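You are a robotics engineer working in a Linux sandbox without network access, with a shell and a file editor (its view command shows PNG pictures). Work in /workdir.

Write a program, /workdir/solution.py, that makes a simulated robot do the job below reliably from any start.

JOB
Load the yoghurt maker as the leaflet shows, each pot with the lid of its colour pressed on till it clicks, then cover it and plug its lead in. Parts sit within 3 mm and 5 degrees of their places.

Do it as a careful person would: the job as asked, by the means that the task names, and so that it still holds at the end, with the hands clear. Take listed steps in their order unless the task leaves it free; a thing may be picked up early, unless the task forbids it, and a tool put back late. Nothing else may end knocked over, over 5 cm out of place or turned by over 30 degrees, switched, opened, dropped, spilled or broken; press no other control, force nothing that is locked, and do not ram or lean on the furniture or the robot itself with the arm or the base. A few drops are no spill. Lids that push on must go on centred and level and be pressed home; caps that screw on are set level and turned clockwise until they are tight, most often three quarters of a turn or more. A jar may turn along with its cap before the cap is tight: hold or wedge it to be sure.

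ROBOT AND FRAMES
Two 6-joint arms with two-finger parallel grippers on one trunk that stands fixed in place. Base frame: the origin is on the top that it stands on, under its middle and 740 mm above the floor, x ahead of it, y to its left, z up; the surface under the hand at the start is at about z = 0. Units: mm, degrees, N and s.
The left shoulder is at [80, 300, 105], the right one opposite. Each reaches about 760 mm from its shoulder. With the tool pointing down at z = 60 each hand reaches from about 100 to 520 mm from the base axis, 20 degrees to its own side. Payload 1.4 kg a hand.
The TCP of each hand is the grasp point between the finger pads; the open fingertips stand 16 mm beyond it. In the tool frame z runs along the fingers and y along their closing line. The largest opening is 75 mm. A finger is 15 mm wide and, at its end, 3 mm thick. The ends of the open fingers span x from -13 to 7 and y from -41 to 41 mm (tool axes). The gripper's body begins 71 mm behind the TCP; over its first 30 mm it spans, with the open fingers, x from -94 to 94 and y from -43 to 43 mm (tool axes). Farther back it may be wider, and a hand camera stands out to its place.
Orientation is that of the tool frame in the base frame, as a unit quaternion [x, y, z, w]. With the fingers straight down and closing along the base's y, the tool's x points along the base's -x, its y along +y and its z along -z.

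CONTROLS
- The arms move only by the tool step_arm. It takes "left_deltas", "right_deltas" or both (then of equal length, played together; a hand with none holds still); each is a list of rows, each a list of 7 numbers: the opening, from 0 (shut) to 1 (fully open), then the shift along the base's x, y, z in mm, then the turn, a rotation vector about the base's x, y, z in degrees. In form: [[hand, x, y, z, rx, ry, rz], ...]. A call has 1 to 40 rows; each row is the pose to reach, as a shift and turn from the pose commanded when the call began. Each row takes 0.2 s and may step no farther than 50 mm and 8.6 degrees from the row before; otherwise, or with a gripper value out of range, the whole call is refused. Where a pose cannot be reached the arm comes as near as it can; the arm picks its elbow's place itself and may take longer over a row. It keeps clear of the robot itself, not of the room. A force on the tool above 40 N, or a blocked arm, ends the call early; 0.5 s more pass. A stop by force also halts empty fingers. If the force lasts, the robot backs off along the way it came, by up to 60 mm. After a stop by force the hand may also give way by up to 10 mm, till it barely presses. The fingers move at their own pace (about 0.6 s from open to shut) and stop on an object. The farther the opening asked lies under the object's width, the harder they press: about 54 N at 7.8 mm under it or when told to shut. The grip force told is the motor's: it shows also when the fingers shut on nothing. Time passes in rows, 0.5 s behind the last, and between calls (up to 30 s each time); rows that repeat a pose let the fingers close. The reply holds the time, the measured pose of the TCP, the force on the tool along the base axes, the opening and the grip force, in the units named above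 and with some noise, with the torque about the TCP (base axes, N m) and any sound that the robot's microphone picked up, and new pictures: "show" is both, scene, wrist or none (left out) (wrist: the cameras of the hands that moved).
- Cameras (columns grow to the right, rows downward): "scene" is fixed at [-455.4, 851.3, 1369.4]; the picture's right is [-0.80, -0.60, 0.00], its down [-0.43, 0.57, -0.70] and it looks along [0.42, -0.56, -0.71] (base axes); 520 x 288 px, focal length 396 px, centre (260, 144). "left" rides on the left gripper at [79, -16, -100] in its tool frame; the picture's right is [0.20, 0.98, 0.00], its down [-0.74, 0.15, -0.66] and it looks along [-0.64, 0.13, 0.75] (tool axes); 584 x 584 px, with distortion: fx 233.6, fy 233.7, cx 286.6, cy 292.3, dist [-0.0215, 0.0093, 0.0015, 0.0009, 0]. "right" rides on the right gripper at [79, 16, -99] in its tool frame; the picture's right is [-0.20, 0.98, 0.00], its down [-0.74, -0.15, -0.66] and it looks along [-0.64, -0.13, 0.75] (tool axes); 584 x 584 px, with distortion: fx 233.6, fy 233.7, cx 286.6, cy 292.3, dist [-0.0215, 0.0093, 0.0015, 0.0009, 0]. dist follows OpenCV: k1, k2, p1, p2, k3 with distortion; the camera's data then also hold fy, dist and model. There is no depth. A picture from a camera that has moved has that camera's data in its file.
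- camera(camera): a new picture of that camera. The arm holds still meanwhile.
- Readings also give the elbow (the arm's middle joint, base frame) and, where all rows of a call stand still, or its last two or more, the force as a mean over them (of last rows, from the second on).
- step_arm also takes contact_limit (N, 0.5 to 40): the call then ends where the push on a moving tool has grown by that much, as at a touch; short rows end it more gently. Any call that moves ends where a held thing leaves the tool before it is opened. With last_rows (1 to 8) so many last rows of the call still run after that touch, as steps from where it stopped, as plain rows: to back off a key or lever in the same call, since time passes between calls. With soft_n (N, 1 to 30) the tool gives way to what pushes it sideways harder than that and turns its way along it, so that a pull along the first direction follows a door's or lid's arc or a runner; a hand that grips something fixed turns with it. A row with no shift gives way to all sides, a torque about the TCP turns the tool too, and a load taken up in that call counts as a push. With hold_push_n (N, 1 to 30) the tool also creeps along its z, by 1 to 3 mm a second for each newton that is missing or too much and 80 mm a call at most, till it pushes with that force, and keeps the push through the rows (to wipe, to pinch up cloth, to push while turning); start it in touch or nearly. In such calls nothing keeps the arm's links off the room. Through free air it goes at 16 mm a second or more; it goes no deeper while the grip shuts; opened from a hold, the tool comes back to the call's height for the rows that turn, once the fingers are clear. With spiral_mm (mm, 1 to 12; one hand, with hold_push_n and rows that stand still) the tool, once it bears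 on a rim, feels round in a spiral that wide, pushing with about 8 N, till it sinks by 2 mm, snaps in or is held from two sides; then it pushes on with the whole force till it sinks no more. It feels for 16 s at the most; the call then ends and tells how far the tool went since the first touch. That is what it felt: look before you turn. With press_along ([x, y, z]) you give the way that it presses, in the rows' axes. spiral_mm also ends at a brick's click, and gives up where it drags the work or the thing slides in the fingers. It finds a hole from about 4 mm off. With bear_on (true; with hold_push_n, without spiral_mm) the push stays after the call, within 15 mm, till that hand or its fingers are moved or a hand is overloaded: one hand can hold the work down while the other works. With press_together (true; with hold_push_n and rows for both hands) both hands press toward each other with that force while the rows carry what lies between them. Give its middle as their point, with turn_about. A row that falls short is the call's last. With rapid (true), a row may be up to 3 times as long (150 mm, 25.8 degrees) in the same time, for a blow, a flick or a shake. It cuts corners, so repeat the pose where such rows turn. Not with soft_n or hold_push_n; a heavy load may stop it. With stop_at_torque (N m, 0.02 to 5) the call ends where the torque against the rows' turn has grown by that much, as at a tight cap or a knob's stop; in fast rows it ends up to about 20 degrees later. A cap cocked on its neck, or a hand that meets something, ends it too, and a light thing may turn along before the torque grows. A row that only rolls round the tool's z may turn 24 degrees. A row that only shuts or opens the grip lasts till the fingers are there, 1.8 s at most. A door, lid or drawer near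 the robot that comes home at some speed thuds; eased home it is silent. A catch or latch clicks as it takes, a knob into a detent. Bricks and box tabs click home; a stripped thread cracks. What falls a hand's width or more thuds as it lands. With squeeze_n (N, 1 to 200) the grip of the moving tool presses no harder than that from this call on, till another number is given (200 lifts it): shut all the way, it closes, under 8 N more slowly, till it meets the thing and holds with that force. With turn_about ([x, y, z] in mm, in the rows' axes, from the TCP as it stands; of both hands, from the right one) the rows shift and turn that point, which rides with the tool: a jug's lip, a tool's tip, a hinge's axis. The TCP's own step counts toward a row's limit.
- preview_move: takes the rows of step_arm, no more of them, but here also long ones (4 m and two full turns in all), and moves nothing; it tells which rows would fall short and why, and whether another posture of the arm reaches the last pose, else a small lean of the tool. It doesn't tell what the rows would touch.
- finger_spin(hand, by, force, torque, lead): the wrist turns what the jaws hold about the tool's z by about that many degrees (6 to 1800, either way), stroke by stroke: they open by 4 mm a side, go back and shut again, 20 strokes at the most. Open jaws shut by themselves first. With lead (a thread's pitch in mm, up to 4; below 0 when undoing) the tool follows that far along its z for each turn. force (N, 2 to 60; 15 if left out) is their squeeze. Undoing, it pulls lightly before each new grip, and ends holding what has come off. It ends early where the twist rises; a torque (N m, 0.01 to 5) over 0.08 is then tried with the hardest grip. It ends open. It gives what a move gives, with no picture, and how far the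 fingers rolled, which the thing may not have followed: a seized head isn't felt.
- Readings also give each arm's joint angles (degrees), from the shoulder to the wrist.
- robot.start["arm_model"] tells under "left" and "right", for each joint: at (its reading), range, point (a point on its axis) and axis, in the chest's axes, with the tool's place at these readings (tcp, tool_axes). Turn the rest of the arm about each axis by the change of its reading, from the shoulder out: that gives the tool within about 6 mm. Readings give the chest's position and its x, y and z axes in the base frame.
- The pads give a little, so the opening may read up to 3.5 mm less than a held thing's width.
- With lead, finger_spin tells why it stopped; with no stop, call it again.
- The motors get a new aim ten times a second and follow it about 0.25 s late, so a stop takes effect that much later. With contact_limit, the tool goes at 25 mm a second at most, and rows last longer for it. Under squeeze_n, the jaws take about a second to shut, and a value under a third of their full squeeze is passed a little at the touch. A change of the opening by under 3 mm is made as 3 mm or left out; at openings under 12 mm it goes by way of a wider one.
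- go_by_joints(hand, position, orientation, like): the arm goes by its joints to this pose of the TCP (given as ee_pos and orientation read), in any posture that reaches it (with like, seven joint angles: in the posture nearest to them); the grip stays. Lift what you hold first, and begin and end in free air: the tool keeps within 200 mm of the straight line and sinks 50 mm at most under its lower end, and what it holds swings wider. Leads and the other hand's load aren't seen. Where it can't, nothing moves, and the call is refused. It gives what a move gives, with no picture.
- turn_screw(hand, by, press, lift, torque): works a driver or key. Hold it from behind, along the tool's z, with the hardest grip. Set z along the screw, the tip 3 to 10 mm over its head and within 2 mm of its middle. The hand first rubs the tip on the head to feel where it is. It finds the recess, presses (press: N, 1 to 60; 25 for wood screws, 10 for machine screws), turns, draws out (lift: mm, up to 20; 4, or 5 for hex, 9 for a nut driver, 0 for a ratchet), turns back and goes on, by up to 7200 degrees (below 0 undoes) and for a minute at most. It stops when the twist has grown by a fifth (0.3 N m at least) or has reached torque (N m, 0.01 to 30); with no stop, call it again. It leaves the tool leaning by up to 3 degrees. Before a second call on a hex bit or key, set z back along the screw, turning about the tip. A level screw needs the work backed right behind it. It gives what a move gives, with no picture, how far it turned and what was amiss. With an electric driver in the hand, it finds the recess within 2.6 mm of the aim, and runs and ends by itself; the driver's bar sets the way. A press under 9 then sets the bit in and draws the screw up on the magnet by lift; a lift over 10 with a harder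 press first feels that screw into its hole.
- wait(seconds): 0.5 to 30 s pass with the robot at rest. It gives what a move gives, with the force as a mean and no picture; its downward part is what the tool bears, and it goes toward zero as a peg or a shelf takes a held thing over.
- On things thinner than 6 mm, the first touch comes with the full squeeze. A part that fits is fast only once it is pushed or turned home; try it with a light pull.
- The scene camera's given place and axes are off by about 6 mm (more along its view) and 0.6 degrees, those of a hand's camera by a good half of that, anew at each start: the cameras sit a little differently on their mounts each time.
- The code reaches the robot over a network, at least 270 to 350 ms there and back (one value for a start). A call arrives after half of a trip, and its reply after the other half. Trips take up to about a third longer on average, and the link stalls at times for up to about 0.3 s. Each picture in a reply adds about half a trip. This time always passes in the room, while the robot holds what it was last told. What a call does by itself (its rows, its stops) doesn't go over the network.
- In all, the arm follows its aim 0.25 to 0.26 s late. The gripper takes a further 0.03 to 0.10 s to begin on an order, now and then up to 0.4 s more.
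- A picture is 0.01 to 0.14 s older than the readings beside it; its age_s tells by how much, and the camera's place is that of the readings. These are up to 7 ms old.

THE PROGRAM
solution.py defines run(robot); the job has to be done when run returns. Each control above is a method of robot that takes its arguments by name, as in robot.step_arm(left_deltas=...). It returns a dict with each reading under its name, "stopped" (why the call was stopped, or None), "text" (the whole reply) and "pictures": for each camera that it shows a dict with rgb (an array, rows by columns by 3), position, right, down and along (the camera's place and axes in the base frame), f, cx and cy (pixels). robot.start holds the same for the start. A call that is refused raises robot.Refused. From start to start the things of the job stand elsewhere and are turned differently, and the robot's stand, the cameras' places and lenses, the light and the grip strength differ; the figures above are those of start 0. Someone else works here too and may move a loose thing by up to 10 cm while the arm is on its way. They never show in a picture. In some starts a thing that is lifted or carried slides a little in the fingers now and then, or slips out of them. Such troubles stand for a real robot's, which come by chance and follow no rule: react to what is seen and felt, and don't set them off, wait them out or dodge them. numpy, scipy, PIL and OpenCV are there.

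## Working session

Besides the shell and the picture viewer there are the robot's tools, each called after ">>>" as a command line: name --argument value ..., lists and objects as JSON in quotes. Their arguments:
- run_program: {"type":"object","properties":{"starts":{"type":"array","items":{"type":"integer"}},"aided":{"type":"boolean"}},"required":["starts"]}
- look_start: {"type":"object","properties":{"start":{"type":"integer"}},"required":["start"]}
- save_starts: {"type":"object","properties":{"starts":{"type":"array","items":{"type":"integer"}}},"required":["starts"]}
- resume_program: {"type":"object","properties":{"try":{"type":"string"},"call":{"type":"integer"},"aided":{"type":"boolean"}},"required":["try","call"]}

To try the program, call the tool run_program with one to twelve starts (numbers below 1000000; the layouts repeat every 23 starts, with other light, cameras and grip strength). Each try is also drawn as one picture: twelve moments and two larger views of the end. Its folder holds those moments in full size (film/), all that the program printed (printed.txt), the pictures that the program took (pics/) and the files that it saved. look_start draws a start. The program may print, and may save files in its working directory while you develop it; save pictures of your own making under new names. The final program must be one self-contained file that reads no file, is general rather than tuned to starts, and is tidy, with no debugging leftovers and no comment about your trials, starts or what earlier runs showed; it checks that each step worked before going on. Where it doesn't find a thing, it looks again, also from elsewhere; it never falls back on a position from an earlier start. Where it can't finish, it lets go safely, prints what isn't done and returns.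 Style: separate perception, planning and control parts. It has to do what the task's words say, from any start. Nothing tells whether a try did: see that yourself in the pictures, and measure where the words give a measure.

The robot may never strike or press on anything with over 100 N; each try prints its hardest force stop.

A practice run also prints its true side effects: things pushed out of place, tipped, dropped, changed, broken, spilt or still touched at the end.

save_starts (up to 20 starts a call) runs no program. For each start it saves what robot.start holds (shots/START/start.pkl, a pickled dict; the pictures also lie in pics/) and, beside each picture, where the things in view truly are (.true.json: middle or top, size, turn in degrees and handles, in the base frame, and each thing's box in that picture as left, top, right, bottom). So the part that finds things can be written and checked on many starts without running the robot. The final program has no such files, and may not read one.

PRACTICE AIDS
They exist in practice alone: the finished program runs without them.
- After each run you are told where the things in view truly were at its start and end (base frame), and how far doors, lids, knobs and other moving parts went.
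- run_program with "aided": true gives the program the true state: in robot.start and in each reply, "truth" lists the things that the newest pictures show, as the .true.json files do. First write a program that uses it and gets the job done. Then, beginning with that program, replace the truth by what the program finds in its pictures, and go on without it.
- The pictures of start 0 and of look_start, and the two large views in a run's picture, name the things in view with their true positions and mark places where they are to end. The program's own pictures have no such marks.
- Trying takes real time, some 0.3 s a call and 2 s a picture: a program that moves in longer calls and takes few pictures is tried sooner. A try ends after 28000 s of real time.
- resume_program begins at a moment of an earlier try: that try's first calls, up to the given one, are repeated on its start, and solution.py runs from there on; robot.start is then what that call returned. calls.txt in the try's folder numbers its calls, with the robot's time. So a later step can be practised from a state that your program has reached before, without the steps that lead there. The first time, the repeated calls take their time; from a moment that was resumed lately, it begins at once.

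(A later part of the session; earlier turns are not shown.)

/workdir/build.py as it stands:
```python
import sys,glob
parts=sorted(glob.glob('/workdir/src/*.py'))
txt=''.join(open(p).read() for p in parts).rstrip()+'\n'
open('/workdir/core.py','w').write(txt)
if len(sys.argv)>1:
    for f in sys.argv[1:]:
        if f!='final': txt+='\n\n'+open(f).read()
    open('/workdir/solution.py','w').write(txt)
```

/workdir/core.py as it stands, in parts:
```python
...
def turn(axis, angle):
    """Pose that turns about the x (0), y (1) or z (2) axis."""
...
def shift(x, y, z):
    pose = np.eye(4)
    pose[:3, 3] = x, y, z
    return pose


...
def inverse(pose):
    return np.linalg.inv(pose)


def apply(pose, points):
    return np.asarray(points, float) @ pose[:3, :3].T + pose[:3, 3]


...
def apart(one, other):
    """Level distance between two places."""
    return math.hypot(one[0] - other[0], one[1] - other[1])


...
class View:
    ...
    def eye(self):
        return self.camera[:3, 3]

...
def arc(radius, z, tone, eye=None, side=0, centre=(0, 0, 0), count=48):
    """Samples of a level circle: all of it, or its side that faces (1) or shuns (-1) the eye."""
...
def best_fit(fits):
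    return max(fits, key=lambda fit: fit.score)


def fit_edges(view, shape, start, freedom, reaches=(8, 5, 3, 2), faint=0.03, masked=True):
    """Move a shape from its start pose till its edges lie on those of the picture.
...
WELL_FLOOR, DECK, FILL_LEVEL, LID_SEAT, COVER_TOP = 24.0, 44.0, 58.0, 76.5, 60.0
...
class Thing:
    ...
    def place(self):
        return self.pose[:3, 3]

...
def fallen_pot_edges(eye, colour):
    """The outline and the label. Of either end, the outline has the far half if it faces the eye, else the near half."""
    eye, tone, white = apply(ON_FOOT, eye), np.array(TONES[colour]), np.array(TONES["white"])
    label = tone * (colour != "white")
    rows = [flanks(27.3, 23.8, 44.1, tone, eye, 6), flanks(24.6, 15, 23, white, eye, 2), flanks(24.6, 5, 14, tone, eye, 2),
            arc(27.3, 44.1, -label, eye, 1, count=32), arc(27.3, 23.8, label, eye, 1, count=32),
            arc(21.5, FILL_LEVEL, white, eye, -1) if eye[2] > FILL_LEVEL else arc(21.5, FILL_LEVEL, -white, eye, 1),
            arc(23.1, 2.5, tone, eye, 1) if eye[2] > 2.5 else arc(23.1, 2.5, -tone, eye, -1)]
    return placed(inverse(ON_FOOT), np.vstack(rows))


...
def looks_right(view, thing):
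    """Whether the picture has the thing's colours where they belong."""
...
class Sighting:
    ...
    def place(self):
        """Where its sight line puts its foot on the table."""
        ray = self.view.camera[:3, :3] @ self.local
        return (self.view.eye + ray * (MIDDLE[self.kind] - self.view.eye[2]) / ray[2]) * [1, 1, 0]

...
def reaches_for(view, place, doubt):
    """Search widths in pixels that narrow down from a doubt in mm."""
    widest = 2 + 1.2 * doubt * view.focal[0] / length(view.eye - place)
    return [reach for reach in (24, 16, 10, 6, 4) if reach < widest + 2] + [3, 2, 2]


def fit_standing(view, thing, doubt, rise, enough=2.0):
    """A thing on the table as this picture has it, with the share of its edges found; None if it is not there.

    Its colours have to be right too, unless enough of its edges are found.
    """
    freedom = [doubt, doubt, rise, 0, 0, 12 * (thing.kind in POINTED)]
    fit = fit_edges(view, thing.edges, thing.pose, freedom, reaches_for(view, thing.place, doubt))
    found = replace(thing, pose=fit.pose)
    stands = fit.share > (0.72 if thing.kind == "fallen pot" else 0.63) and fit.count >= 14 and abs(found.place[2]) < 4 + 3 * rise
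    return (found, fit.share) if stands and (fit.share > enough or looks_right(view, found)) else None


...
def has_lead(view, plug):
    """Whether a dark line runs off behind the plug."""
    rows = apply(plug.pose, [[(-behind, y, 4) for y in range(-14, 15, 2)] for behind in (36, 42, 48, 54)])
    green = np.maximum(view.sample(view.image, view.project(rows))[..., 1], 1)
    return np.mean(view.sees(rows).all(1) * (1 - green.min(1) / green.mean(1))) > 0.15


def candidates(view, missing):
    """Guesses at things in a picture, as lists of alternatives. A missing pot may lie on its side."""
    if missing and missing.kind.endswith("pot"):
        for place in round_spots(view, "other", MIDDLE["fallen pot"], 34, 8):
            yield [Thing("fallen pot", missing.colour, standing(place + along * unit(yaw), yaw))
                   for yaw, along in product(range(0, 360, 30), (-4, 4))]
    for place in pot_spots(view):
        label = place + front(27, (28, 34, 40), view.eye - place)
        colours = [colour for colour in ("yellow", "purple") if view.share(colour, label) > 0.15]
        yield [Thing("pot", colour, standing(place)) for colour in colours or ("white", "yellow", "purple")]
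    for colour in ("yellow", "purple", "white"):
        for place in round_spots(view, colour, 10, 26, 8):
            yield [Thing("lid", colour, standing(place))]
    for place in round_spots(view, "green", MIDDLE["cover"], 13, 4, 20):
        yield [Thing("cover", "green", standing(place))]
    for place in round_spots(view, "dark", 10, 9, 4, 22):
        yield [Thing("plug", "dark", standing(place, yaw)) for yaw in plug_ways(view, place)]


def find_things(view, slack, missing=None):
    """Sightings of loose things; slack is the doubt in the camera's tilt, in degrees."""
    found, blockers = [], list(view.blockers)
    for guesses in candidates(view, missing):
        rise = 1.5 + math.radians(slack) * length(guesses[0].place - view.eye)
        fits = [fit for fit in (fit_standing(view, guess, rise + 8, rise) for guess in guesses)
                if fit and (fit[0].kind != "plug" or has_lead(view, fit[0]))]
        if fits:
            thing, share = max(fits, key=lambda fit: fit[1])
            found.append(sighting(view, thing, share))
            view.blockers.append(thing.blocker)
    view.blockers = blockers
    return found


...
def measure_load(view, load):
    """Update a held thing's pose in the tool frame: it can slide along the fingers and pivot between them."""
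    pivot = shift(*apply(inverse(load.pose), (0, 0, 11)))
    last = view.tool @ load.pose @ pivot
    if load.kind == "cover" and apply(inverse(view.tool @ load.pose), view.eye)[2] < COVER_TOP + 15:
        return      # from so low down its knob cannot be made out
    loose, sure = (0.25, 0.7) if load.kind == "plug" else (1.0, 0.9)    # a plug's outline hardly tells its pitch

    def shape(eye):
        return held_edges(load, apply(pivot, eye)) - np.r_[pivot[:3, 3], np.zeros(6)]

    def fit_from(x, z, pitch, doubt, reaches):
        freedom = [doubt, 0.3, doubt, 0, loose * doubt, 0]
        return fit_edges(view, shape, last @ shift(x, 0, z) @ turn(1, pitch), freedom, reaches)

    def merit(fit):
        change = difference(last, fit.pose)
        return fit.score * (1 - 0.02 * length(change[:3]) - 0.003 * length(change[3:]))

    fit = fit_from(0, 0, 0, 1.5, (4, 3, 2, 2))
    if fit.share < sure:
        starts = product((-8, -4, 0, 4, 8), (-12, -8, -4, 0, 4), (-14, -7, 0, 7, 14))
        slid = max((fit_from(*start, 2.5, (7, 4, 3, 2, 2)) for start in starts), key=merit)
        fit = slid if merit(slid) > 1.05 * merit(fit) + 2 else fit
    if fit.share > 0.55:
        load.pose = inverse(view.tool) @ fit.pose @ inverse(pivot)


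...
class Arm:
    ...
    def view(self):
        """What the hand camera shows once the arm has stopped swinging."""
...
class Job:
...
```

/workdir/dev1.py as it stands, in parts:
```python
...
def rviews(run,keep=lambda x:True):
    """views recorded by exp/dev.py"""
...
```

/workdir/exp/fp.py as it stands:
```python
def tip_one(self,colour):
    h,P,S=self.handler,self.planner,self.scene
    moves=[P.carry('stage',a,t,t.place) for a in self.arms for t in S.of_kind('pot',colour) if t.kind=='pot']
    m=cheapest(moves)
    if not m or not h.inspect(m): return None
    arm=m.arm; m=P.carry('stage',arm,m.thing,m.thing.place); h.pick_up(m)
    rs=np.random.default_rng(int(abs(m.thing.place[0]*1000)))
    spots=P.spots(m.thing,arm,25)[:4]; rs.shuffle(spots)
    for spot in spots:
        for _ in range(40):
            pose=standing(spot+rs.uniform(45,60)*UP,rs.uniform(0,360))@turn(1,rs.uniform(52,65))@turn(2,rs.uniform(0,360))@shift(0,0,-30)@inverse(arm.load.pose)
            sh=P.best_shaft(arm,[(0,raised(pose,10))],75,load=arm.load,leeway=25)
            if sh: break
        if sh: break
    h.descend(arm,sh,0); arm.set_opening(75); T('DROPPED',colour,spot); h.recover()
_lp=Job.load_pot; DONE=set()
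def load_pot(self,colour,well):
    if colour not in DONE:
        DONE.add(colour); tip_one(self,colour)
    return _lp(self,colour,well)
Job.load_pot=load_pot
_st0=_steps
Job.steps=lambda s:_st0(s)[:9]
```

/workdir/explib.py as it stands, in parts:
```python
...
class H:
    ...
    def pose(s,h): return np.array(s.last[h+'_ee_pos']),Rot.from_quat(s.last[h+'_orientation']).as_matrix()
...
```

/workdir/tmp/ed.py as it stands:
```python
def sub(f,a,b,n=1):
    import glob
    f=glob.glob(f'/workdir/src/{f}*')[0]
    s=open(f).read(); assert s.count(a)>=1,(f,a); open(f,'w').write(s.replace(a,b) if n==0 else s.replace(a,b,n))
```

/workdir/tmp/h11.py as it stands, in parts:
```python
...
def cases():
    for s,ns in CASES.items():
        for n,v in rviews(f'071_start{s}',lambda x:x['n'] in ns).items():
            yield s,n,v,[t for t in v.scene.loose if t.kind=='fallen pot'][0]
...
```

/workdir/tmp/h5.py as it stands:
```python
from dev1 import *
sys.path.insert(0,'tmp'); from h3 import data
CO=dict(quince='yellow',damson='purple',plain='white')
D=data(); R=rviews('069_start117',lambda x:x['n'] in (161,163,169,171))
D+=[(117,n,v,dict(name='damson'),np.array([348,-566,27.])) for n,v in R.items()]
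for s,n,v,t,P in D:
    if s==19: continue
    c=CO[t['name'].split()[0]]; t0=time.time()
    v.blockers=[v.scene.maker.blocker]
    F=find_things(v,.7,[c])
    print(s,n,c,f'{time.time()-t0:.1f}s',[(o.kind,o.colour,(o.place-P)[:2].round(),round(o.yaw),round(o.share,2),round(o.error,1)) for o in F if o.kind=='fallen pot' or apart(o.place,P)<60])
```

View /workdir/tmp/a.png

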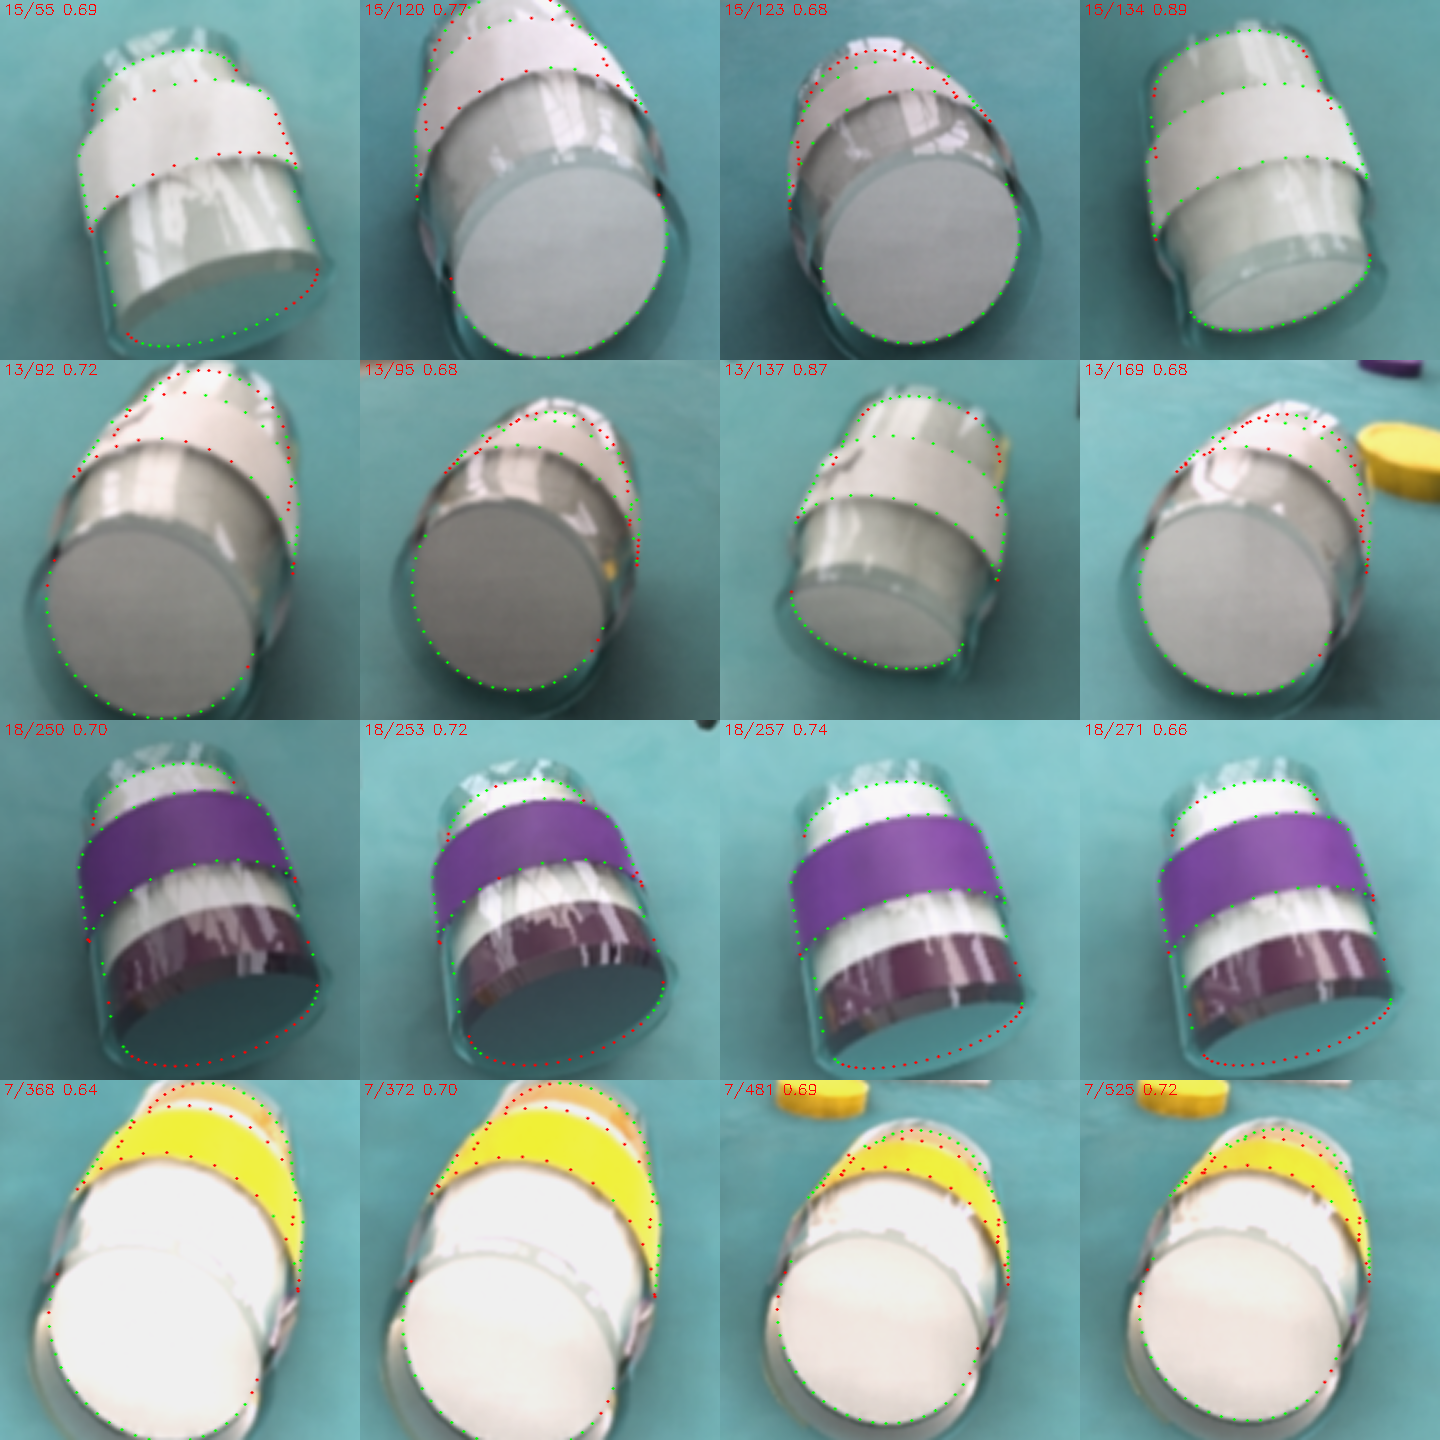

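```bash
cd /workdir && cat > tmp/h8.py <<'E'
from dev1 import *
V,log=pickle.load(open('runs/071_start15/views.pkl','rb'))
for n,o in log:
    if 755<=n<=763: print(n,o.get('right_ee_pos'),o.get('right_grip_width'),o.get('right_grasp_force'),o.get('stopped'),[(t['centre'],t['tilt']) for t in o.get('truth') or [] if 'plain' in t['name']])
E
./py tmp/h8.py; ./trc 071_start15 725 747 | cut -c1-150; for s in 1 10 7 18; do grep -E "flip|DROP" runs/071_start$s/trace.txt | cut -c1-100 | uniq -f2 -w 30 | head -8; done
```

```text
755 [93.3, -605.1, 40.8] 74.9 0.0 None [([89.0, -613.0, 27.0], 90)]
756 [93.1, -605.9, 38.4] 74.9 0.0 None [([89.0, -613.0, 27.0], 90)]
757 [93.7, -605.7, 38.0] 52.9 54.0 None [([89.0, -613.0, 27.0], 90)]
758 [94.5, -608.8, 55.1] 50.2 38.6 None [([90.0, -620.0, 27.0], 90)]
759 [94.9, -605.3, 98.1] 47.0 51.3 None [([89.0, -606.0, 61.0], 46)]
760 [94.9, -605.4, 98.1] 47.0 51.8 None [([89.0, -606.0, 61.0], 46)]
761 [94.9, -605.4, 98.2] 47.0 51.9 None [([89.0, -607.0, 61.0], 46)]
762 [94.5, -605.9, 99.5] 61.0 0.1 None [([122.0, -581.0, 27.0], 90)]
763 [95.4, -606.8, 135.7] 61.0 0.0 None [([122.0, -581.0, 27.0], 90)]
727 1310s  drift 0.52
727 1310s  load [-0.3  0.1 25.5] pitch 11.9 lean 2.77 [  91.5 -612.9   64.3] 0.85/58 0.90/62 w 52.9 ([  89., -612.,   59.]), 90)
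729 1314s  load [-0.6  0.2 25.9] pitch 8.68 lean 3.46 [  92.2 -616.5  118.5] 0.83/57 0.87/60 w 52.9 ([  90., -616.,  114.]), 87)
731 1320s  drift 0.98
731 1320s  load [-0.3  0.2 25.4] pitch 11.78 lean 0.46 [  91.  -612.1   31.6] 0.81/57 0.87/61 w 52.9 ([  90., -612.,   27.]), 87)
735 1326s  sink 5.1 off [-0.8  0.4] F [ 1.2  1.8 10.8]
739 1334s  drift 0.88
739 1334s TROUBLE load_pot the pot could not be fetched
741 1337s plan 1 stage right white fallen pot [  89.2 -614.4    0. ] t15/-0 [  90. -615.    0.] 2.62
743 1340s  confirm white fallen pot True [  89.6 -613.8    3.7] 0.91/86 ([  89., -613.,    0.]), 90)
743 1340s plan 1 stage right white fallen pot [  89.6 -613.8    3.7] t15/-0 [  90. -615.    0.] 2.62
747 1347s  confirm white fallen pot True [  89.8 -614.2    3.9] 0.85/80 ([  89., -613.,    0.]), 90)
49 151s DROPPED white [165.  30.   0.]
112 262s DROPPED purple [ 210. -495.    0.]
223 461s plan 1 flip right purple fallen pot [ 239.6 -494.6    0. ] t48/0 [ 239.6 -494.6    0. ] 1.0
315 622s DROPPED yellow [ 285. -510.    0.]
356 698s plan 2 flip right yellow fallen pot [ 260.5 -521.    -1.5] t48/71 [ 260.5 -521.    -1.5] 2.
358 707s plan 1 flip right yellow fallen pot [ 259.9 -519.2    2.2] t48/71 [ 259.9 -519.2    2.2] 2.
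47 140s DROPPED white [ 255. -495.    0.]
118 263s DROPPED purple [ 285. -480.    0.]
122 273s plan 2 flip right purple fallen pot [ 250.4 -484.6   -3.4] t48/54 [ 250.4 -484.6   -3.4] 1.
124 283s plan 1 flip right purple fallen pot [ 250.9 -483.4    0.4] t48/55 [ 250.9 -483.4    0.4] 1.
291 565s DROPPED yellow [ 120. -555.    0.]
48 146s DROPPED white [ 225. -105.    0.]
52 155s plan 1 flip right white fallen pot [ 204.9 -132.6    0.9] t48/-36 [ 204.9 -132.6    0.9] 1.4
146 336s DROPPED purple [180. -15.   0.]
285 593s DROPPED yellow [195.   0.   0.]
366 744s plan 1 flip left yellow fallen pot [216.9  48.    0. ] t48/-4 [216.9  48.    0. ] 0.58
47 146s DROPPED white [ 165. -555.    0.]
81 213s plan 1 flip right white fallen pot [ 186.5 -599.9    0. ] t48/75 [ 186.5 -599.9    0. ] 2.14
168 375s DROPPED purple [ 180. -540.    0.]
```

```bash
cd /workdir && PYTHONPATH=tmp python3 - <<'E'
from ed import sub
sub('40','''arc(23.1, 2.5, tone, eye, 1) if eye[2] > 2.5 else arc(23.1, 2.5, -tone, eye, -1)]''','''arc(23.1, 2.5, tone, eye, 1, count=28) if eye[2] > 2.5 else arc(23.1, 2.5, -tone, eye, -1, count=20)]''')
sub('45','''    stands = fit.share > (0.72 if thing.kind == "fallen pot" else 0.63) and fit.count >= 14 and abs(found.place[2]) < 4 + 3 * rise''',
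'''    least = 0.55 if thing.kind == "fallen pot" else 0.63
    stands = fit.share > least and fit.count >= 14 and abs(found.place[2]) < 4 + 3 * rise''')
sub('45','''        fits = [fit for fit in (fit_standing(view, guess, rise + 8, rise) for guess in guesses)
                if fit and (fit[0].kind != "plug" or has_lead(view, fit[0]))]''','''        fits = [fit for fit in (fit_standing(view, guess, rise + 8, rise) for guess in guesses)
                if fit and is_credible(view, *fit)]''')
sub('45','''def candidates(view, missing):''','''def is_credible(view, thing, share):
    """What may point any way is easily seen where it is not, so it takes more to believe in it."""
    return has_lead(view, thing) if thing.kind == "plug" else thing.kind != "fallen pot" or share > 0.74


def candidates(view, missing):''')
sub('55','''    if load.kind == "cover" and apply(inverse(view.tool @ load.pose), view.eye)[2] < COVER_TOP + 15:
        return      # from so low down its knob cannot be made out
''','''    low = apply(inverse(view.tool @ load.pose), view.eye)[2] < COVER_TOP + 15
    if load.kind == "fallen pot" or load.kind == "cover" and low:
        return      # too little shows of the pot, and of the cover's knob
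''')
E
sed -i "s/F=find_things(v,.7,\[c\])/F=find_things(v,.7,Thing('pot',c,np.eye(4)))/" tmp/h5.py; ./py tmp/h5.py | sed 's/np.float64//g; s/array//g; s/fallen pot/F/g' | cut -c1-130
cat > tmp/h12.py <<'E'
from dev1 import *
for s in (15,13,18,7,1,10):
    out=[]
    for n,v in list(rviews(f'071_start{s}',lambda x:not x['load'] and x['n']<420 and x['n']%3==0 and any(t['kind']=='fallen pot' and apart(t['pose'][:3,3],x['tool'][:3,3])<120 for t in x['loose'])).items())[:14]:
        t=[t for t in v.scene.loose if t.kind=='fallen pot'][0]
        f=fit_edges(v,t.edges,t.pose,[5,5,5,0,0,12],reaches_for(v,t.place,5))
        g=best_fit(fit_edges(v,t.edges,t.pose@turn(2,180)@shift(x,0,0),[5,5,5,0,0,12],reaches_for(v,t.place,5)) for x in (-8,0))
        out.append(f'{f.share:.2f}/{g.share:.2f}'+'!'*(not looks_right(v,replace(t,pose=f.pose))))
    print(s,*out)
E
./py tmp/h12.py
```

```text
1 48 white 3.3s []
1 50 white 2.8s [('F', 'white', ([ 2., -2.]), -142, 0.94, (3.5))]
1 52 white 2.1s [('F', 'white', ([ 1., -2.]), -142, 0.95, (3.4))]
1 75 white 3.3s [('F', 'white', ([ 2., -1.]), -142, 0.9, (3.1))]
1 79 white 4.2s [('F', 'white', ([ 2., -1.]), -143, 0.89, (3.6))]
7 47 white 4.8s [('F', 'white', ([-12.,  -1.]), -27, 0.88, (3.2))]
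7 49 white 3.6s [('F', 'white', ([-13.,  -1.]), -27, 0.88, (3.2))]
7 51 white 3.8s [('F', 'white', ([-12.,  -1.]), -27, 0.83, (3.1))]
10 47 white 3.1s [('F', 'white', ([10.,  1.]), 3, 0.85, (3.7))]
10 49 white 3.1s [('F', 'white', ([11.,  1.]), 3, 0.88, (3.6))]
10 51 white 4.1s [('F', 'white', ([9., 1.]), 3, 0.87, (4.2))]
10 76 white 4.1s [('F', 'white', ([12., -0.]), 3, 0.94, (3.7))]
10 76 yellow 3.0s [('F', 'yellow', ([17.,  1.]), -154, 0.99, (4.2))]
10 78 white 3.0s [('F', 'white', ([12.,  1.]), 3, 0.95, (3.7))]
10 78 yellow 3.0s [('F', 'yellow', ([18.,  2.]), -153, 1.0, (4.3))]
10 80 yellow 3.1s [('F', 'yellow', ([19.,  1.]), -153, 0.94, (3.3))]
10 109 white 2.4s [('F', 'white', ([13., -0.]), 3, 0.89, (4.5))]
10 109 yellow 2.2s [('F', 'yellow', ([19.,  1.]), -153, 0.89, (4.9))]
10 111 white 2.4s [('F', 'white', ([13., -0.]), 3, 0.88, (4.5))]
10 111 yellow 2.7s [('F', 'yellow', ([19.,  1.]), -153, 0.89, (5.0))]
10 113 white 2.8s [('F', 'white', ([12., -0.]), 3, 0.89, (4.3))]
10 113 yellow 2.7s [('F', 'yellow', ([18.,  1.]), -153, 0.93, (4.8))]
15 49 white 3.1s [('F', 'white', ([ 1., -5.]), 21, 0.86, (4.0))]
15 51 white 3.3s []
15 53 white 3.4s [('F', 'white', ([-0., -5.]), 22, 0.93, (4.5))]
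15 55 white 3.3s [('F', 'white', ([ 2., -7.]), 21, 0.77, (5.2))]
15 57 white 3.1s [('F', 'white', ([ 1., -8.]), 21, 0.76, (5.5))]
15 71 white 3.1s []
15 106 purple 3.1s [('F', 'purple', ([ 4., -4.]), -167, 0.91, (3.6))]
15 108 purple 3.0s [('F', 'purple', ([ 4., -4.]), -167, 0.93, (3.4))]
15 110 purple 3.0s [('F', 'purple', ([ 4., -4.]), -167, 0.99, (3.7))]
117 161 purple 2.9s [('F', 'purple', ([3., 2.]), 163, 0.89, (5.8))]
117 163 purple 3.6s [('F', 'purple', ([2., 2.]), 163, 0.85, (6.9))]
117 169 purple 4.5s [('F', 'purple', ([ 2., -1.]), 163, 0.78, (6.1))]
117 171 purple 3.0s [('F', 'purple', ([ 4., -1.]), 162, 0.89, (3.1))]
15 0.78/0.50 0.88/0.54 0.78/0.53 0.72/0.64 0.91/0.59 0.87/0.56 0.89/0.54 0.86/0.56 0.88/0.57 0.85/0.56 0.86/0.58 0.88/0.59
13 0.74/0.49 0.73/0.57 0.48/0.39 0.85/0.57 0.86/0.60 0.86/0.53 0.86/0.54 0.87/0.57 0.84/0.60 0.87/0.56 0.88/0.60 0.85/0.54
18 0.79/0.45 0.88/0.55 0.84/0.59 0.78/0.52 0.78/0.53 0.80/0.53 0.79/0.53 0.76/0.52 0.78/0.51 0.78/0.53
7 0.80/0.53 0.79/0.51 1.00/1.00! 0.94/0.68! 0.64/0.44 0.68/0.48 0.71/0.45 0.67/0.45
1
10
```

```bash
cd /workdir && PYTHONPATH=tmp python3 - <<'E'
from ed import sub
sub('45','product(range(0, 360, 30), (-4, 4))','product(range(0, 360, 20), (-4, 4))')
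E
cat >> exp/fp.py <<'E'
Job.TRIES=2
E
EXTRA="exp/fp.py" ./mk
```

```text
(no output)
```

>>> run_program --starts '[7,13,15,18,21,12]' --aided true

```text
start 7: the program ran to its end; ended at 1265 s after 459 calls; force stops 0; side effects: none; picture: runs/072_start7/film.png
truly, at the start (base frame, mm): yoghurt maker middle [396.0, 180.0, 26.0], turned -135.0 degrees; plain yoghurt pot middle [318.0, -160.0, 32.0], turned -103.0 degrees; damson yoghurt pot middle [184.0, 212.0, 32.0], turned 165.0 degrees; quince yoghurt pot middle [221.0, 94.0, 32.0], turned -159.0 degrees; damson yoghurt pot middle [86.0, -82.0, 32.0], turned -55.0 degrees; damson yoghurt pot middle [195.0, -1.0, 32.0], turned -28.0 degrees; quince yoghurt pot middle [304.0, -29.0, 32.0], turned -100.0 degrees; clear cover middle [752.0, 298.0, 42.0], turned -136.0 degrees; white pot lid middle [540.0, 694.0, 8.0], turned -22.0 degrees; purple pot lid middle [593.0, 391.0, 8.0], turned 68.0 degrees; yellow pot lid middle [318.0, 345.0, 8.0], turned -51.0 degrees; purple pot lid middle [651.0, 505.0, 8.0], turned 123.0 degrees; yellow pot lid middle [390.0, -78.0, 8.0], turned -95.0 degrees; purple pot lid middle [592.0, 104.0, 8.0], turned -11.0 degrees; yellow pot lid middle [471.0, 499.0, 8.0], turned 29.0 degrees; lead plug middle [464.0, 356.0, 8.0], turned 45.0 degrees
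truly, at the end (base frame, mm): yoghurt maker middle [396.0, 180.0, 26.0], turned -135.0 degrees; plain yoghurt pot middle [391.0, 173.0, 56.0], turned -129.0 degrees; damson yoghurt pot middle [373.0, 244.0, 56.0], turned 126.0 degrees; quince yoghurt pot middle [67.0, -59.0, 27.0], turned -2.0 degrees; damson yoghurt pot middle [341.0, 123.0, 56.0], turned 45.0 degrees; quince yoghurt pot middle [323.0, 191.0, 56.0], turned -143.0 degrees; damson yoghurt pot middle [461.0, 155.0, 56.0], turned -136.0 degrees; quince yoghurt pot middle [443.0, 224.0, 56.0], turned -41.0 degrees; clear cover middle [752.0, 298.0, 42.0], turned -136.0 degrees; white pot lid middle [540.0, 694.0, 8.0], turned -22.0 degrees; purple pot lid middle [593.0, 391.0, 8.0], turned 68.0 degrees; yellow pot lid middle [318.0, 345.0, 8.0], turned -51.0 degrees; purple pot lid middle [651.0, 505.0, 8.0], turned 123.0 degrees; yellow pot lid middle [390.0, -78.0, 8.0], turned -95.0 degrees; purple pot lid middle [592.0, 104.0, 8.0], turned -11.0 degrees; yellow pot lid middle [471.0, 499.0, 8.0], turned 29.0 degrees
428 load_pot ('yellow', 5) no yellow pot is to be found within reach
456 load_pot ('yellow', 5) no yellow pot is to be found within reach
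Could not put a yellow pot in well 5: no yellow pot is to be found within reach.
Not done: put a yellow pot in well 5.
calls 459 time 1265.1 cpu 320

start 13: the program ran to its end; ended at 1320 s after 528 calls; force stops 0; side effects: none; picture: runs/072_start13/film.png
truly, at the start (base frame, mm): yoghurt maker middle [396.0, 180.0, 26.0], turned -135.0 degrees; plain yoghurt pot middle [109.0, -18.0, 32.0], turned 49.0 degrees; damson yoghurt pot middle [209.0, 76.0, 32.0], turned 75.0 degrees; quince yoghurt pot middle [287.0, -27.0, 32.0], turned -60.0 degrees; damson yoghurt pot middle [523.0, 57.0, 32.0], turned 28.0 degrees; quince yoghurt pot middle [95.0, 122.0, 32.0], turned 38.0 degrees; damson yoghurt pot middle [161.0, -87.0, 32.0], turned 83.0 degrees; quince yoghurt pot middle [351.0, -112.0, 32.0], turned -12.0 degrees; clear cover middle [784.0, 320.0, 42.0], turned -128.0 degrees; white pot lid middle [647.0, 422.0, 8.0], turned -139.0 degrees; purple pot lid middle [646.0, 613.0, 8.0], turned -18.0 degrees; yellow pot lid middle [466.0, 490.0, 8.0], turned -171.0 degrees; purple pot lid middle [279.0, 393.0, 8.0], turned -70.0 degrees; yellow pot lid middle [257.0, -162.0, 8.0], turned -117.0 degrees; purple pot lid middle [520.0, 403.0, 8.0], turned -116.0 degrees; yellow pot lid middle [706.0, 527.0, 8.0], turned 108.0 degrees
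truly, at the end (base frame, mm): yoghurt maker middle [396.0, 174.0, 26.0], turned -112.0 degrees; plain yoghurt pot middle [395.0, 166.0, 56.0], turned 3.0 degrees; damson yoghurt pot middle [466.0, 176.0, 56.0], turned -133.0 degrees; quince yoghurt pot middle [301.0, 55.0, 27.0], turned -141.0 degrees; damson yoghurt pot middle [370.0, 99.0, 56.0], turned 38.0 degrees; quince yoghurt pot middle [421.0, 233.0, 56.0], turned 57.0 degrees; damson yoghurt pot middle [350.0, 222.0, 56.0], turned 142.0 degrees; quince yoghurt pot middle [325.0, 156.0, 56.0], turned 14.0 degrees; clear cover middle [784.0, 320.0, 42.0], turned -128.0 degrees; white pot lid middle [647.0, 422.0, 8.0], turned -139.0 degrees; purple pot lid middle [646.0, 613.0, 8.0], turned -18.0 degrees; yellow pot lid middle [466.0, 490.0, 8.0], turned -171.0 degrees; purple pot lid middle [279.0, 393.0, 8.0], turned -70.0 degrees; yellow pot lid middle [257.0, -162.0, 8.0], turned -117.0 degrees; purple pot lid middle [520.0, 403.0, 8.0], turned -116.0 degrees; yellow pot lid middle [706.0, 527.0, 8.0], turned 108.0 degrees
497 load_pot ('yellow', 5) no yellow pot is to be found within reach
525 load_pot ('yellow', 5) no yellow pot is to be found within reach
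Could not put a yellow pot in well 5: no yellow pot is to be found within reach.
Not done: put a yellow pot in well 5.
calls 528 time 1319.5 cpu 345

start 15: the program ran to its end; ended at 981 s after 526 calls; force stops 0; side effects: none; picture: runs/072_start15/film.png
truly, at the start (base frame, mm): yoghurt maker middle [352.0, -292.0, 26.0], turned -90.0 degrees; plain yoghurt pot middle [536.0, -409.0, 32.0], turned 123.0 degrees; damson yoghurt pot middle [360.0, -554.0, 32.0], turned -113.0 degrees; quince yoghurt pot middle [459.0, -586.0, 32.0], turned -12.0 degrees; damson yoghurt pot middle [407.0, -703.0, 32.0], turned 42.0 degrees; quince yoghurt pot middle [171.0, -498.0, 32.0], turned 54.0 degrees; damson yoghurt pot middle [251.0, -767.0, 32.0], turned 162.0 degrees; quince yoghurt pot middle [543.0, -516.0, 32.0], turned -117.0 degrees; clear cover middle [521.0, 58.0, 42.0], turned -101.0 degrees; white pot lid middle [165.0, -154.0, 8.0], turned -150.0 degrees; purple pot lid middle [225.0, 130.0, 8.0], turned -27.0 degrees; yellow pot lid middle [162.0, -271.0, 8.0], turned -134.0 degrees; purple pot lid middle [258.0, -30.0, 8.0], turned 155.0 degrees; yellow pot lid middle [438.0, -474.0, 8.0], turned -94.0 degrees; purple pot lid middle [341.0, -12.0, 8.0], turned -88.0 degrees; yellow pot lid middle [338.0, 104.0, 8.0], turned 24.0 degrees
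truly, at the end (base frame, mm): yoghurt maker middle [353.0, -292.0, 26.0], turned -90.0 degrees; plain yoghurt pot middle [355.0, -301.0, 56.0], turned -117.0 degrees; damson yoghurt pot middle [417.0, -265.0, 56.0], turned -148.0 degrees; quince yoghurt pot middle [354.0, -229.0, 56.0], turned 24.0 degrees; damson yoghurt pot middle [354.0, -372.0, 56.0], turned 36.0 degrees; quince yoghurt pot middle [416.0, -336.0, 56.0], turned -13.0 degrees; damson yoghurt pot middle [292.0, -264.0, 56.0], turned -126.0 degrees; quince yoghurt pot middle [292.0, -336.0, 56.0], turned -83.0 degrees; clear cover middle [521.0, 58.0, 42.0], turned -101.0 degrees; white pot lid middle [165.0, -154.0, 8.0], turned -150.0 degrees; purple pot lid middle [225.0, 130.0, 8.0], turned -27.0 degrees; yellow pot lid middle [162.0, -271.0, 8.0], turned -134.0 degrees; purple pot lid middle [258.0, -30.0, 8.0], turned 155.0 degrees; yellow pot lid middle [438.0, -474.0, 8.0], turned -94.0 degrees; purple pot lid middle [341.0, -12.0, 8.0], turned -88.0 degrees; lead plug middle [277.0, -120.0, 8.0], turned 90.0 degrees
413 load_pot ('yellow', 3) the yellow pot has slipped out of the fingers
The maker is loaded, covered and plugged in.
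calls 526 time 980.5 cpu 95

start 18: the program ran to its end; ended at 811 s after 414 calls; force stops 0; side effects: none; picture: runs/072_start18/film.png
truly, at the start (base frame, mm): yoghurt maker middle [352.0, -242.0, 26.0], turned -90.0 degrees; plain yoghurt pot middle [180.0, -417.0, 32.0], turned 25.0 degrees; damson yoghurt pot middle [176.0, -227.0, 32.0], turned -155.0 degrees; quince yoghurt pot middle [484.0, -478.0, 32.0], turned -117.0 degrees; damson yoghurt pot middle [333.0, -537.0, 32.0], turned 132.0 degrees; quince yoghurt pot middle [447.0, -573.0, 32.0], turned 124.0 degrees; damson yoghurt pot middle [547.0, -580.0, 32.0], turned 116.0 degrees; quince yoghurt pot middle [279.0, -443.0, 32.0], turned 132.0 degrees; clear cover middle [517.0, 82.0, 42.0], turned -89.0 degrees; white pot lid middle [290.0, 49.0, 8.0], turned -128.0 degrees; purple pot lid middle [97.0, 125.0, 8.0], turned -94.0 degrees; yellow pot lid middle [196.0, 126.0, 8.0], turned -168.0 degrees; purple pot lid middle [130.0, -2.0, 8.0], turned -59.0 degrees; yellow pot lid middle [294.0, -674.0, 8.0], turned -15.0 degrees; purple pot lid middle [530.0, -227.0, 8.0], turned -5.0 degrees; yellow pot lid middle [327.0, 172.0, 8.0], turned 41.0 degrees
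truly, at the end (base frame, mm): yoghurt maker middle [353.0, -242.0, 26.0], turned -90.0 degrees; plain yoghurt pot middle [355.0, -251.0, 56.0], turned 60.0 degrees; damson yoghurt pot middle [292.0, -214.0, 56.0], turned -162.0 degrees; quince yoghurt pot middle [355.0, -179.0, 56.0], turned -87.0 degrees; damson yoghurt pot middle [417.0, -215.0, 56.0], turned -95.0 degrees; quince yoghurt pot middle [292.0, -286.0, 56.0], turned 162.0 degrees; damson yoghurt pot middle [354.0, -323.0, 56.0], turned -173.0 degrees; quince yoghurt pot middle [417.0, -287.0, 56.0], turned -137.0 degrees; clear cover middle [517.0, 82.0, 42.0], turned -89.0 degrees; purple pot lid middle [97.0, 125.0, 8.0], turned -94.0 degrees; purple pot lid middle [130.0, -2.0, 8.0], turned -59.0 degrees; yellow pot lid middle [294.0, -674.0, 8.0], turned -15.0 degrees; yellow pot lid middle [327.0, 172.0, 8.0], turned 41.0 degrees; lead plug middle [277.0, -70.0, 8.0], turned 90.0 degrees
116 load_pot ('purple', 2) the right hand does not get to where it should
The maker is loaded, covered and plugged in.
calls 414 time 811.1 cpu 93

start 21: the program ran to its end; ended at 453 s after 202 calls; force stops 0; side effects: none; picture: runs/072_start21/film.png
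truly, at the start (base frame, mm): yoghurt maker middle [467.0, 180.0, 26.0], turned -135.0 degrees; plain yoghurt pot middle [53.0, 83.0, 32.0], turned -61.0 degrees; damson yoghurt pot middle [271.0, -87.0, 32.0], turned -143.0 degrees; quince yoghurt pot middle [285.0, 92.0, 32.0], turned -144.0 degrees; damson yoghurt pot middle [433.0, -77.0, 32.0], turned 6.0 degrees; quince yoghurt pot middle [236.0, 235.0, 32.0], turned -4.0 degrees; damson yoghurt pot middle [358.0, -12.0, 32.0], turned -144.0 degrees; quince yoghurt pot middle [169.0, -11.0, 32.0], turned -74.0 degrees; clear cover middle [813.0, 287.0, 42.0], turned -133.0 degrees; white pot lid middle [593.0, 423.0, 8.0], turned -141.0 degrees; purple pot lid middle [698.0, 405.0, 8.0], turned -66.0 degrees; yellow pot lid middle [504.0, 452.0, 8.0], turned 144.0 degrees; purple pot lid middle [370.0, 408.0, 8.0], turned 143.0 degrees; yellow pot lid middle [142.0, -139.0, 8.0], turned -126.0 degrees; purple pot lid middle [426.0, 554.0, 8.0], turned -51.0 degrees; yellow pot lid middle [756.0, 509.0, 8.0], turned -95.0 degrees
truly, at the end (base frame, mm): yoghurt maker middle [466.0, 170.0, 26.0], turned -104.0 degrees; plain yoghurt pot middle [465.0, 162.0, 56.0], turned 10.0 degrees; damson yoghurt pot middle [339.0, 74.0, 32.0], turned -99.0 degrees; quince yoghurt pot middle [285.0, 100.0, 32.0], turned -131.0 degrees; damson yoghurt pot middle [433.0, -77.0, 32.0], turned 6.0 degrees; quince yoghurt pot middle [236.0, 235.0, 32.0], turned -4.0 degrees; damson yoghurt pot middle [413.0, 6.0, 32.0], turned -146.0 degrees; quince yoghurt pot middle [169.0, -11.0, 32.0], turned -74.0 degrees; clear cover middle [813.0, 287.0, 42.0], turned -133.0 degrees; white pot lid middle [593.0, 423.0, 8.0],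 turned -141.0 degrees; purple pot lid middle [698.0, 405.0, 8.0], turned -66.0 degrees; yellow pot lid middle [504.0, 452.0, 8.0], turned 144.0 degrees; purple pot lid middle [377.0, 410.0, 8.0], turned 142.0 degrees; yellow pot lid middle [142.0, -139.0, 8.0], turned -126.0 degrees; purple pot lid middle [426.0, 554.0, 8.0], turned -51.0 degrees; yellow pot lid middle [756.0, 509.0, 8.0], turned -95.0 degrees
172 load_pot ('purple', 2) the purple pot is no longer where it was
197 load_pot ('purple', 2) the left arm was stopped
Could not put a purple pot in well 2: the left arm was stopped.
Not done: put a purple pot in well 2; put a purple pot in well 4; put a purple pot in well 6; put a yellow pot in well 1; put a yellow pot in well 3; put a yellow pot in well 5.
calls 202 time 452.5 cpu 69

start 12: the program ran to its end; ended at 1098 s after 546 calls; force stops 0; side effects: none; picture: runs/072_start12/film.png
truly, at the start (base frame, mm): yoghurt maker middle [375.0, 252.0, 26.0], turned 89.0 degrees; plain yoghurt pot middle [506.0, 68.0, 32.0], turned 91.0 degrees; damson yoghurt pot middle [174.0, 257.0, 32.0], turned 162.0 degrees; quince yoghurt pot middle [238.0, 43.0, 32.0], turned 152.0 degrees; damson yoghurt pot middle [393.0, 63.0, 32.0], turned -155.0 degrees; quince yoghurt pot middle [88.0, 137.0, 32.0], turned -119.0 degrees; damson yoghurt pot middle [416.0, -188.0, 32.0], turned -125.0 degrees; quince yoghurt pot middle [449.0, -20.0, 32.0], turned 91.0 degrees; clear cover middle [491.0, 586.0, 42.0], turned -87.0 degrees; white pot lid middle [233.0, 635.0, 8.0], turned -91.0 degrees; purple pot lid middle [208.0, 795.0, 8.0], turned -47.0 degrees; yellow pot lid middle [122.0, 501.0, 8.0], turned -63.0 degrees; purple pot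 lid middle [5.0, 604.0, 8.0], turned -144.0 degrees; yellow pot lid middle [120.0, -155.0, 8.0], turned 103.0 degrees; purple pot lid middle [298.0, 498.0, 8.0], turned -75.0 degrees; yellow pot lid middle [359.0, 792.0, 8.0], turned -147.0 degrees
truly, at the end (base frame, mm): yoghurt maker middle [377.0, 270.0, 26.0], turned -58.0 degrees; plain yoghurt pot middle [382.0, 265.0, 56.0], turned 111.0 degrees; damson yoghurt pot middle [416.0, 328.0, 56.0], turned 170.0 degrees; quince yoghurt pot middle [454.0, 266.0, 56.0], turned -86.0 degrees; damson yoghurt pot middle [310.0, 262.0, 56.0], turned -127.0 degrees; damson yoghurt pot middle [421.0, 203.0, 56.0], turned 113.0 degrees; quince yoghurt pot middle [348.0, 202.0, 56.0], turned 112.0 degrees; clear cover middle [491.0, 586.0, 42.0], turned -87.0 degrees; white pot lid middle [233.0, 635.0, 8.0], turned -91.0 degrees; purple pot lid middle [208.0, 795.0, 8.0], turned -47.0 degrees; yellow pot lid middle [122.0, 501.0, 8.0], turned -63.0 degrees; purple pot lid middle [5.0, 604.0, 8.0], turned -144.0 degrees; yellow pot lid middle [120.0, -155.0, 8.0], turned 103.0 degrees; purple pot lid middle [298.0, 498.0, 8.0], turned -75.0 degrees; yellow pot lid middle [359.0, 792.0, 8.0], turned -147.0 degrees; lead plug middle [227.0, 430.0, 8.0], turned 90.0 degrees
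121 load_pot ('white', 0) the white pot is no longer where it was
The maker is loaded, covered and plugged in.
calls 546 time 1097.4 cpu 123
```

```bash
cd /workdir && ls && wc -l src/* && ls runs 2>/dev/null | tail -5; cat mk; cat trc
```

```text
ba0.py
build.py
core.py
dev0.py
dev1.py
exp
explib.py
kin0.py
mk
mont.py
pics
py
refine.py
runs
shots
solution.py
src
start0
tmp
trc
    22 src/10_head.py
   172 src/20_geometry.py
   225 src/30_view.py
   240 src/40_shapes.py
   216 src/45_find.py
    98 src/50_calibrate.py
   195 src/55_scene.py
   237 src/60_room.py
   237 src/65_plan.py
   150 src/70_control.py
   384 src/75_handle.py
   192 src/80_job.py
  2368 total
072_start13
072_start15
072_start18
072_start21
072_start7
#!/bin/bash
# ./mk            -> dev build;  ./mk RUN FIRST LAST -> dev build that resumes at step FIRST
cd /workdir; python3 build.py exp/dev.py $EXTRA
if [ -n "$1" ]; then sed -i "s/^RESUME=None/RESUME=('$1',$2,${3:-99})/" solution.py; grep -m1 "STEP $2 " runs/$1/trace.txt; fi
#!/bin/bash
# ./trc RUN FROM TO : trace lines between call numbers
awk -v a=${2:-0} -v b=${3:-99999} '$1+0>=a && $1+0<=b' /workdir/runs/$1*/trace.txt | sed -E "s/(\| )?(left|right) joints allow a turn.*z of: \[[^]]*\]? ?\|?//; s/\| (left|right) joints allow.*//; s/out of reach, approached as far as the arm can//; s/array\(//g" | grep -vE '^[0-9]+ [0-9]+s ! *$' | cut -c1-${W:-200}
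```

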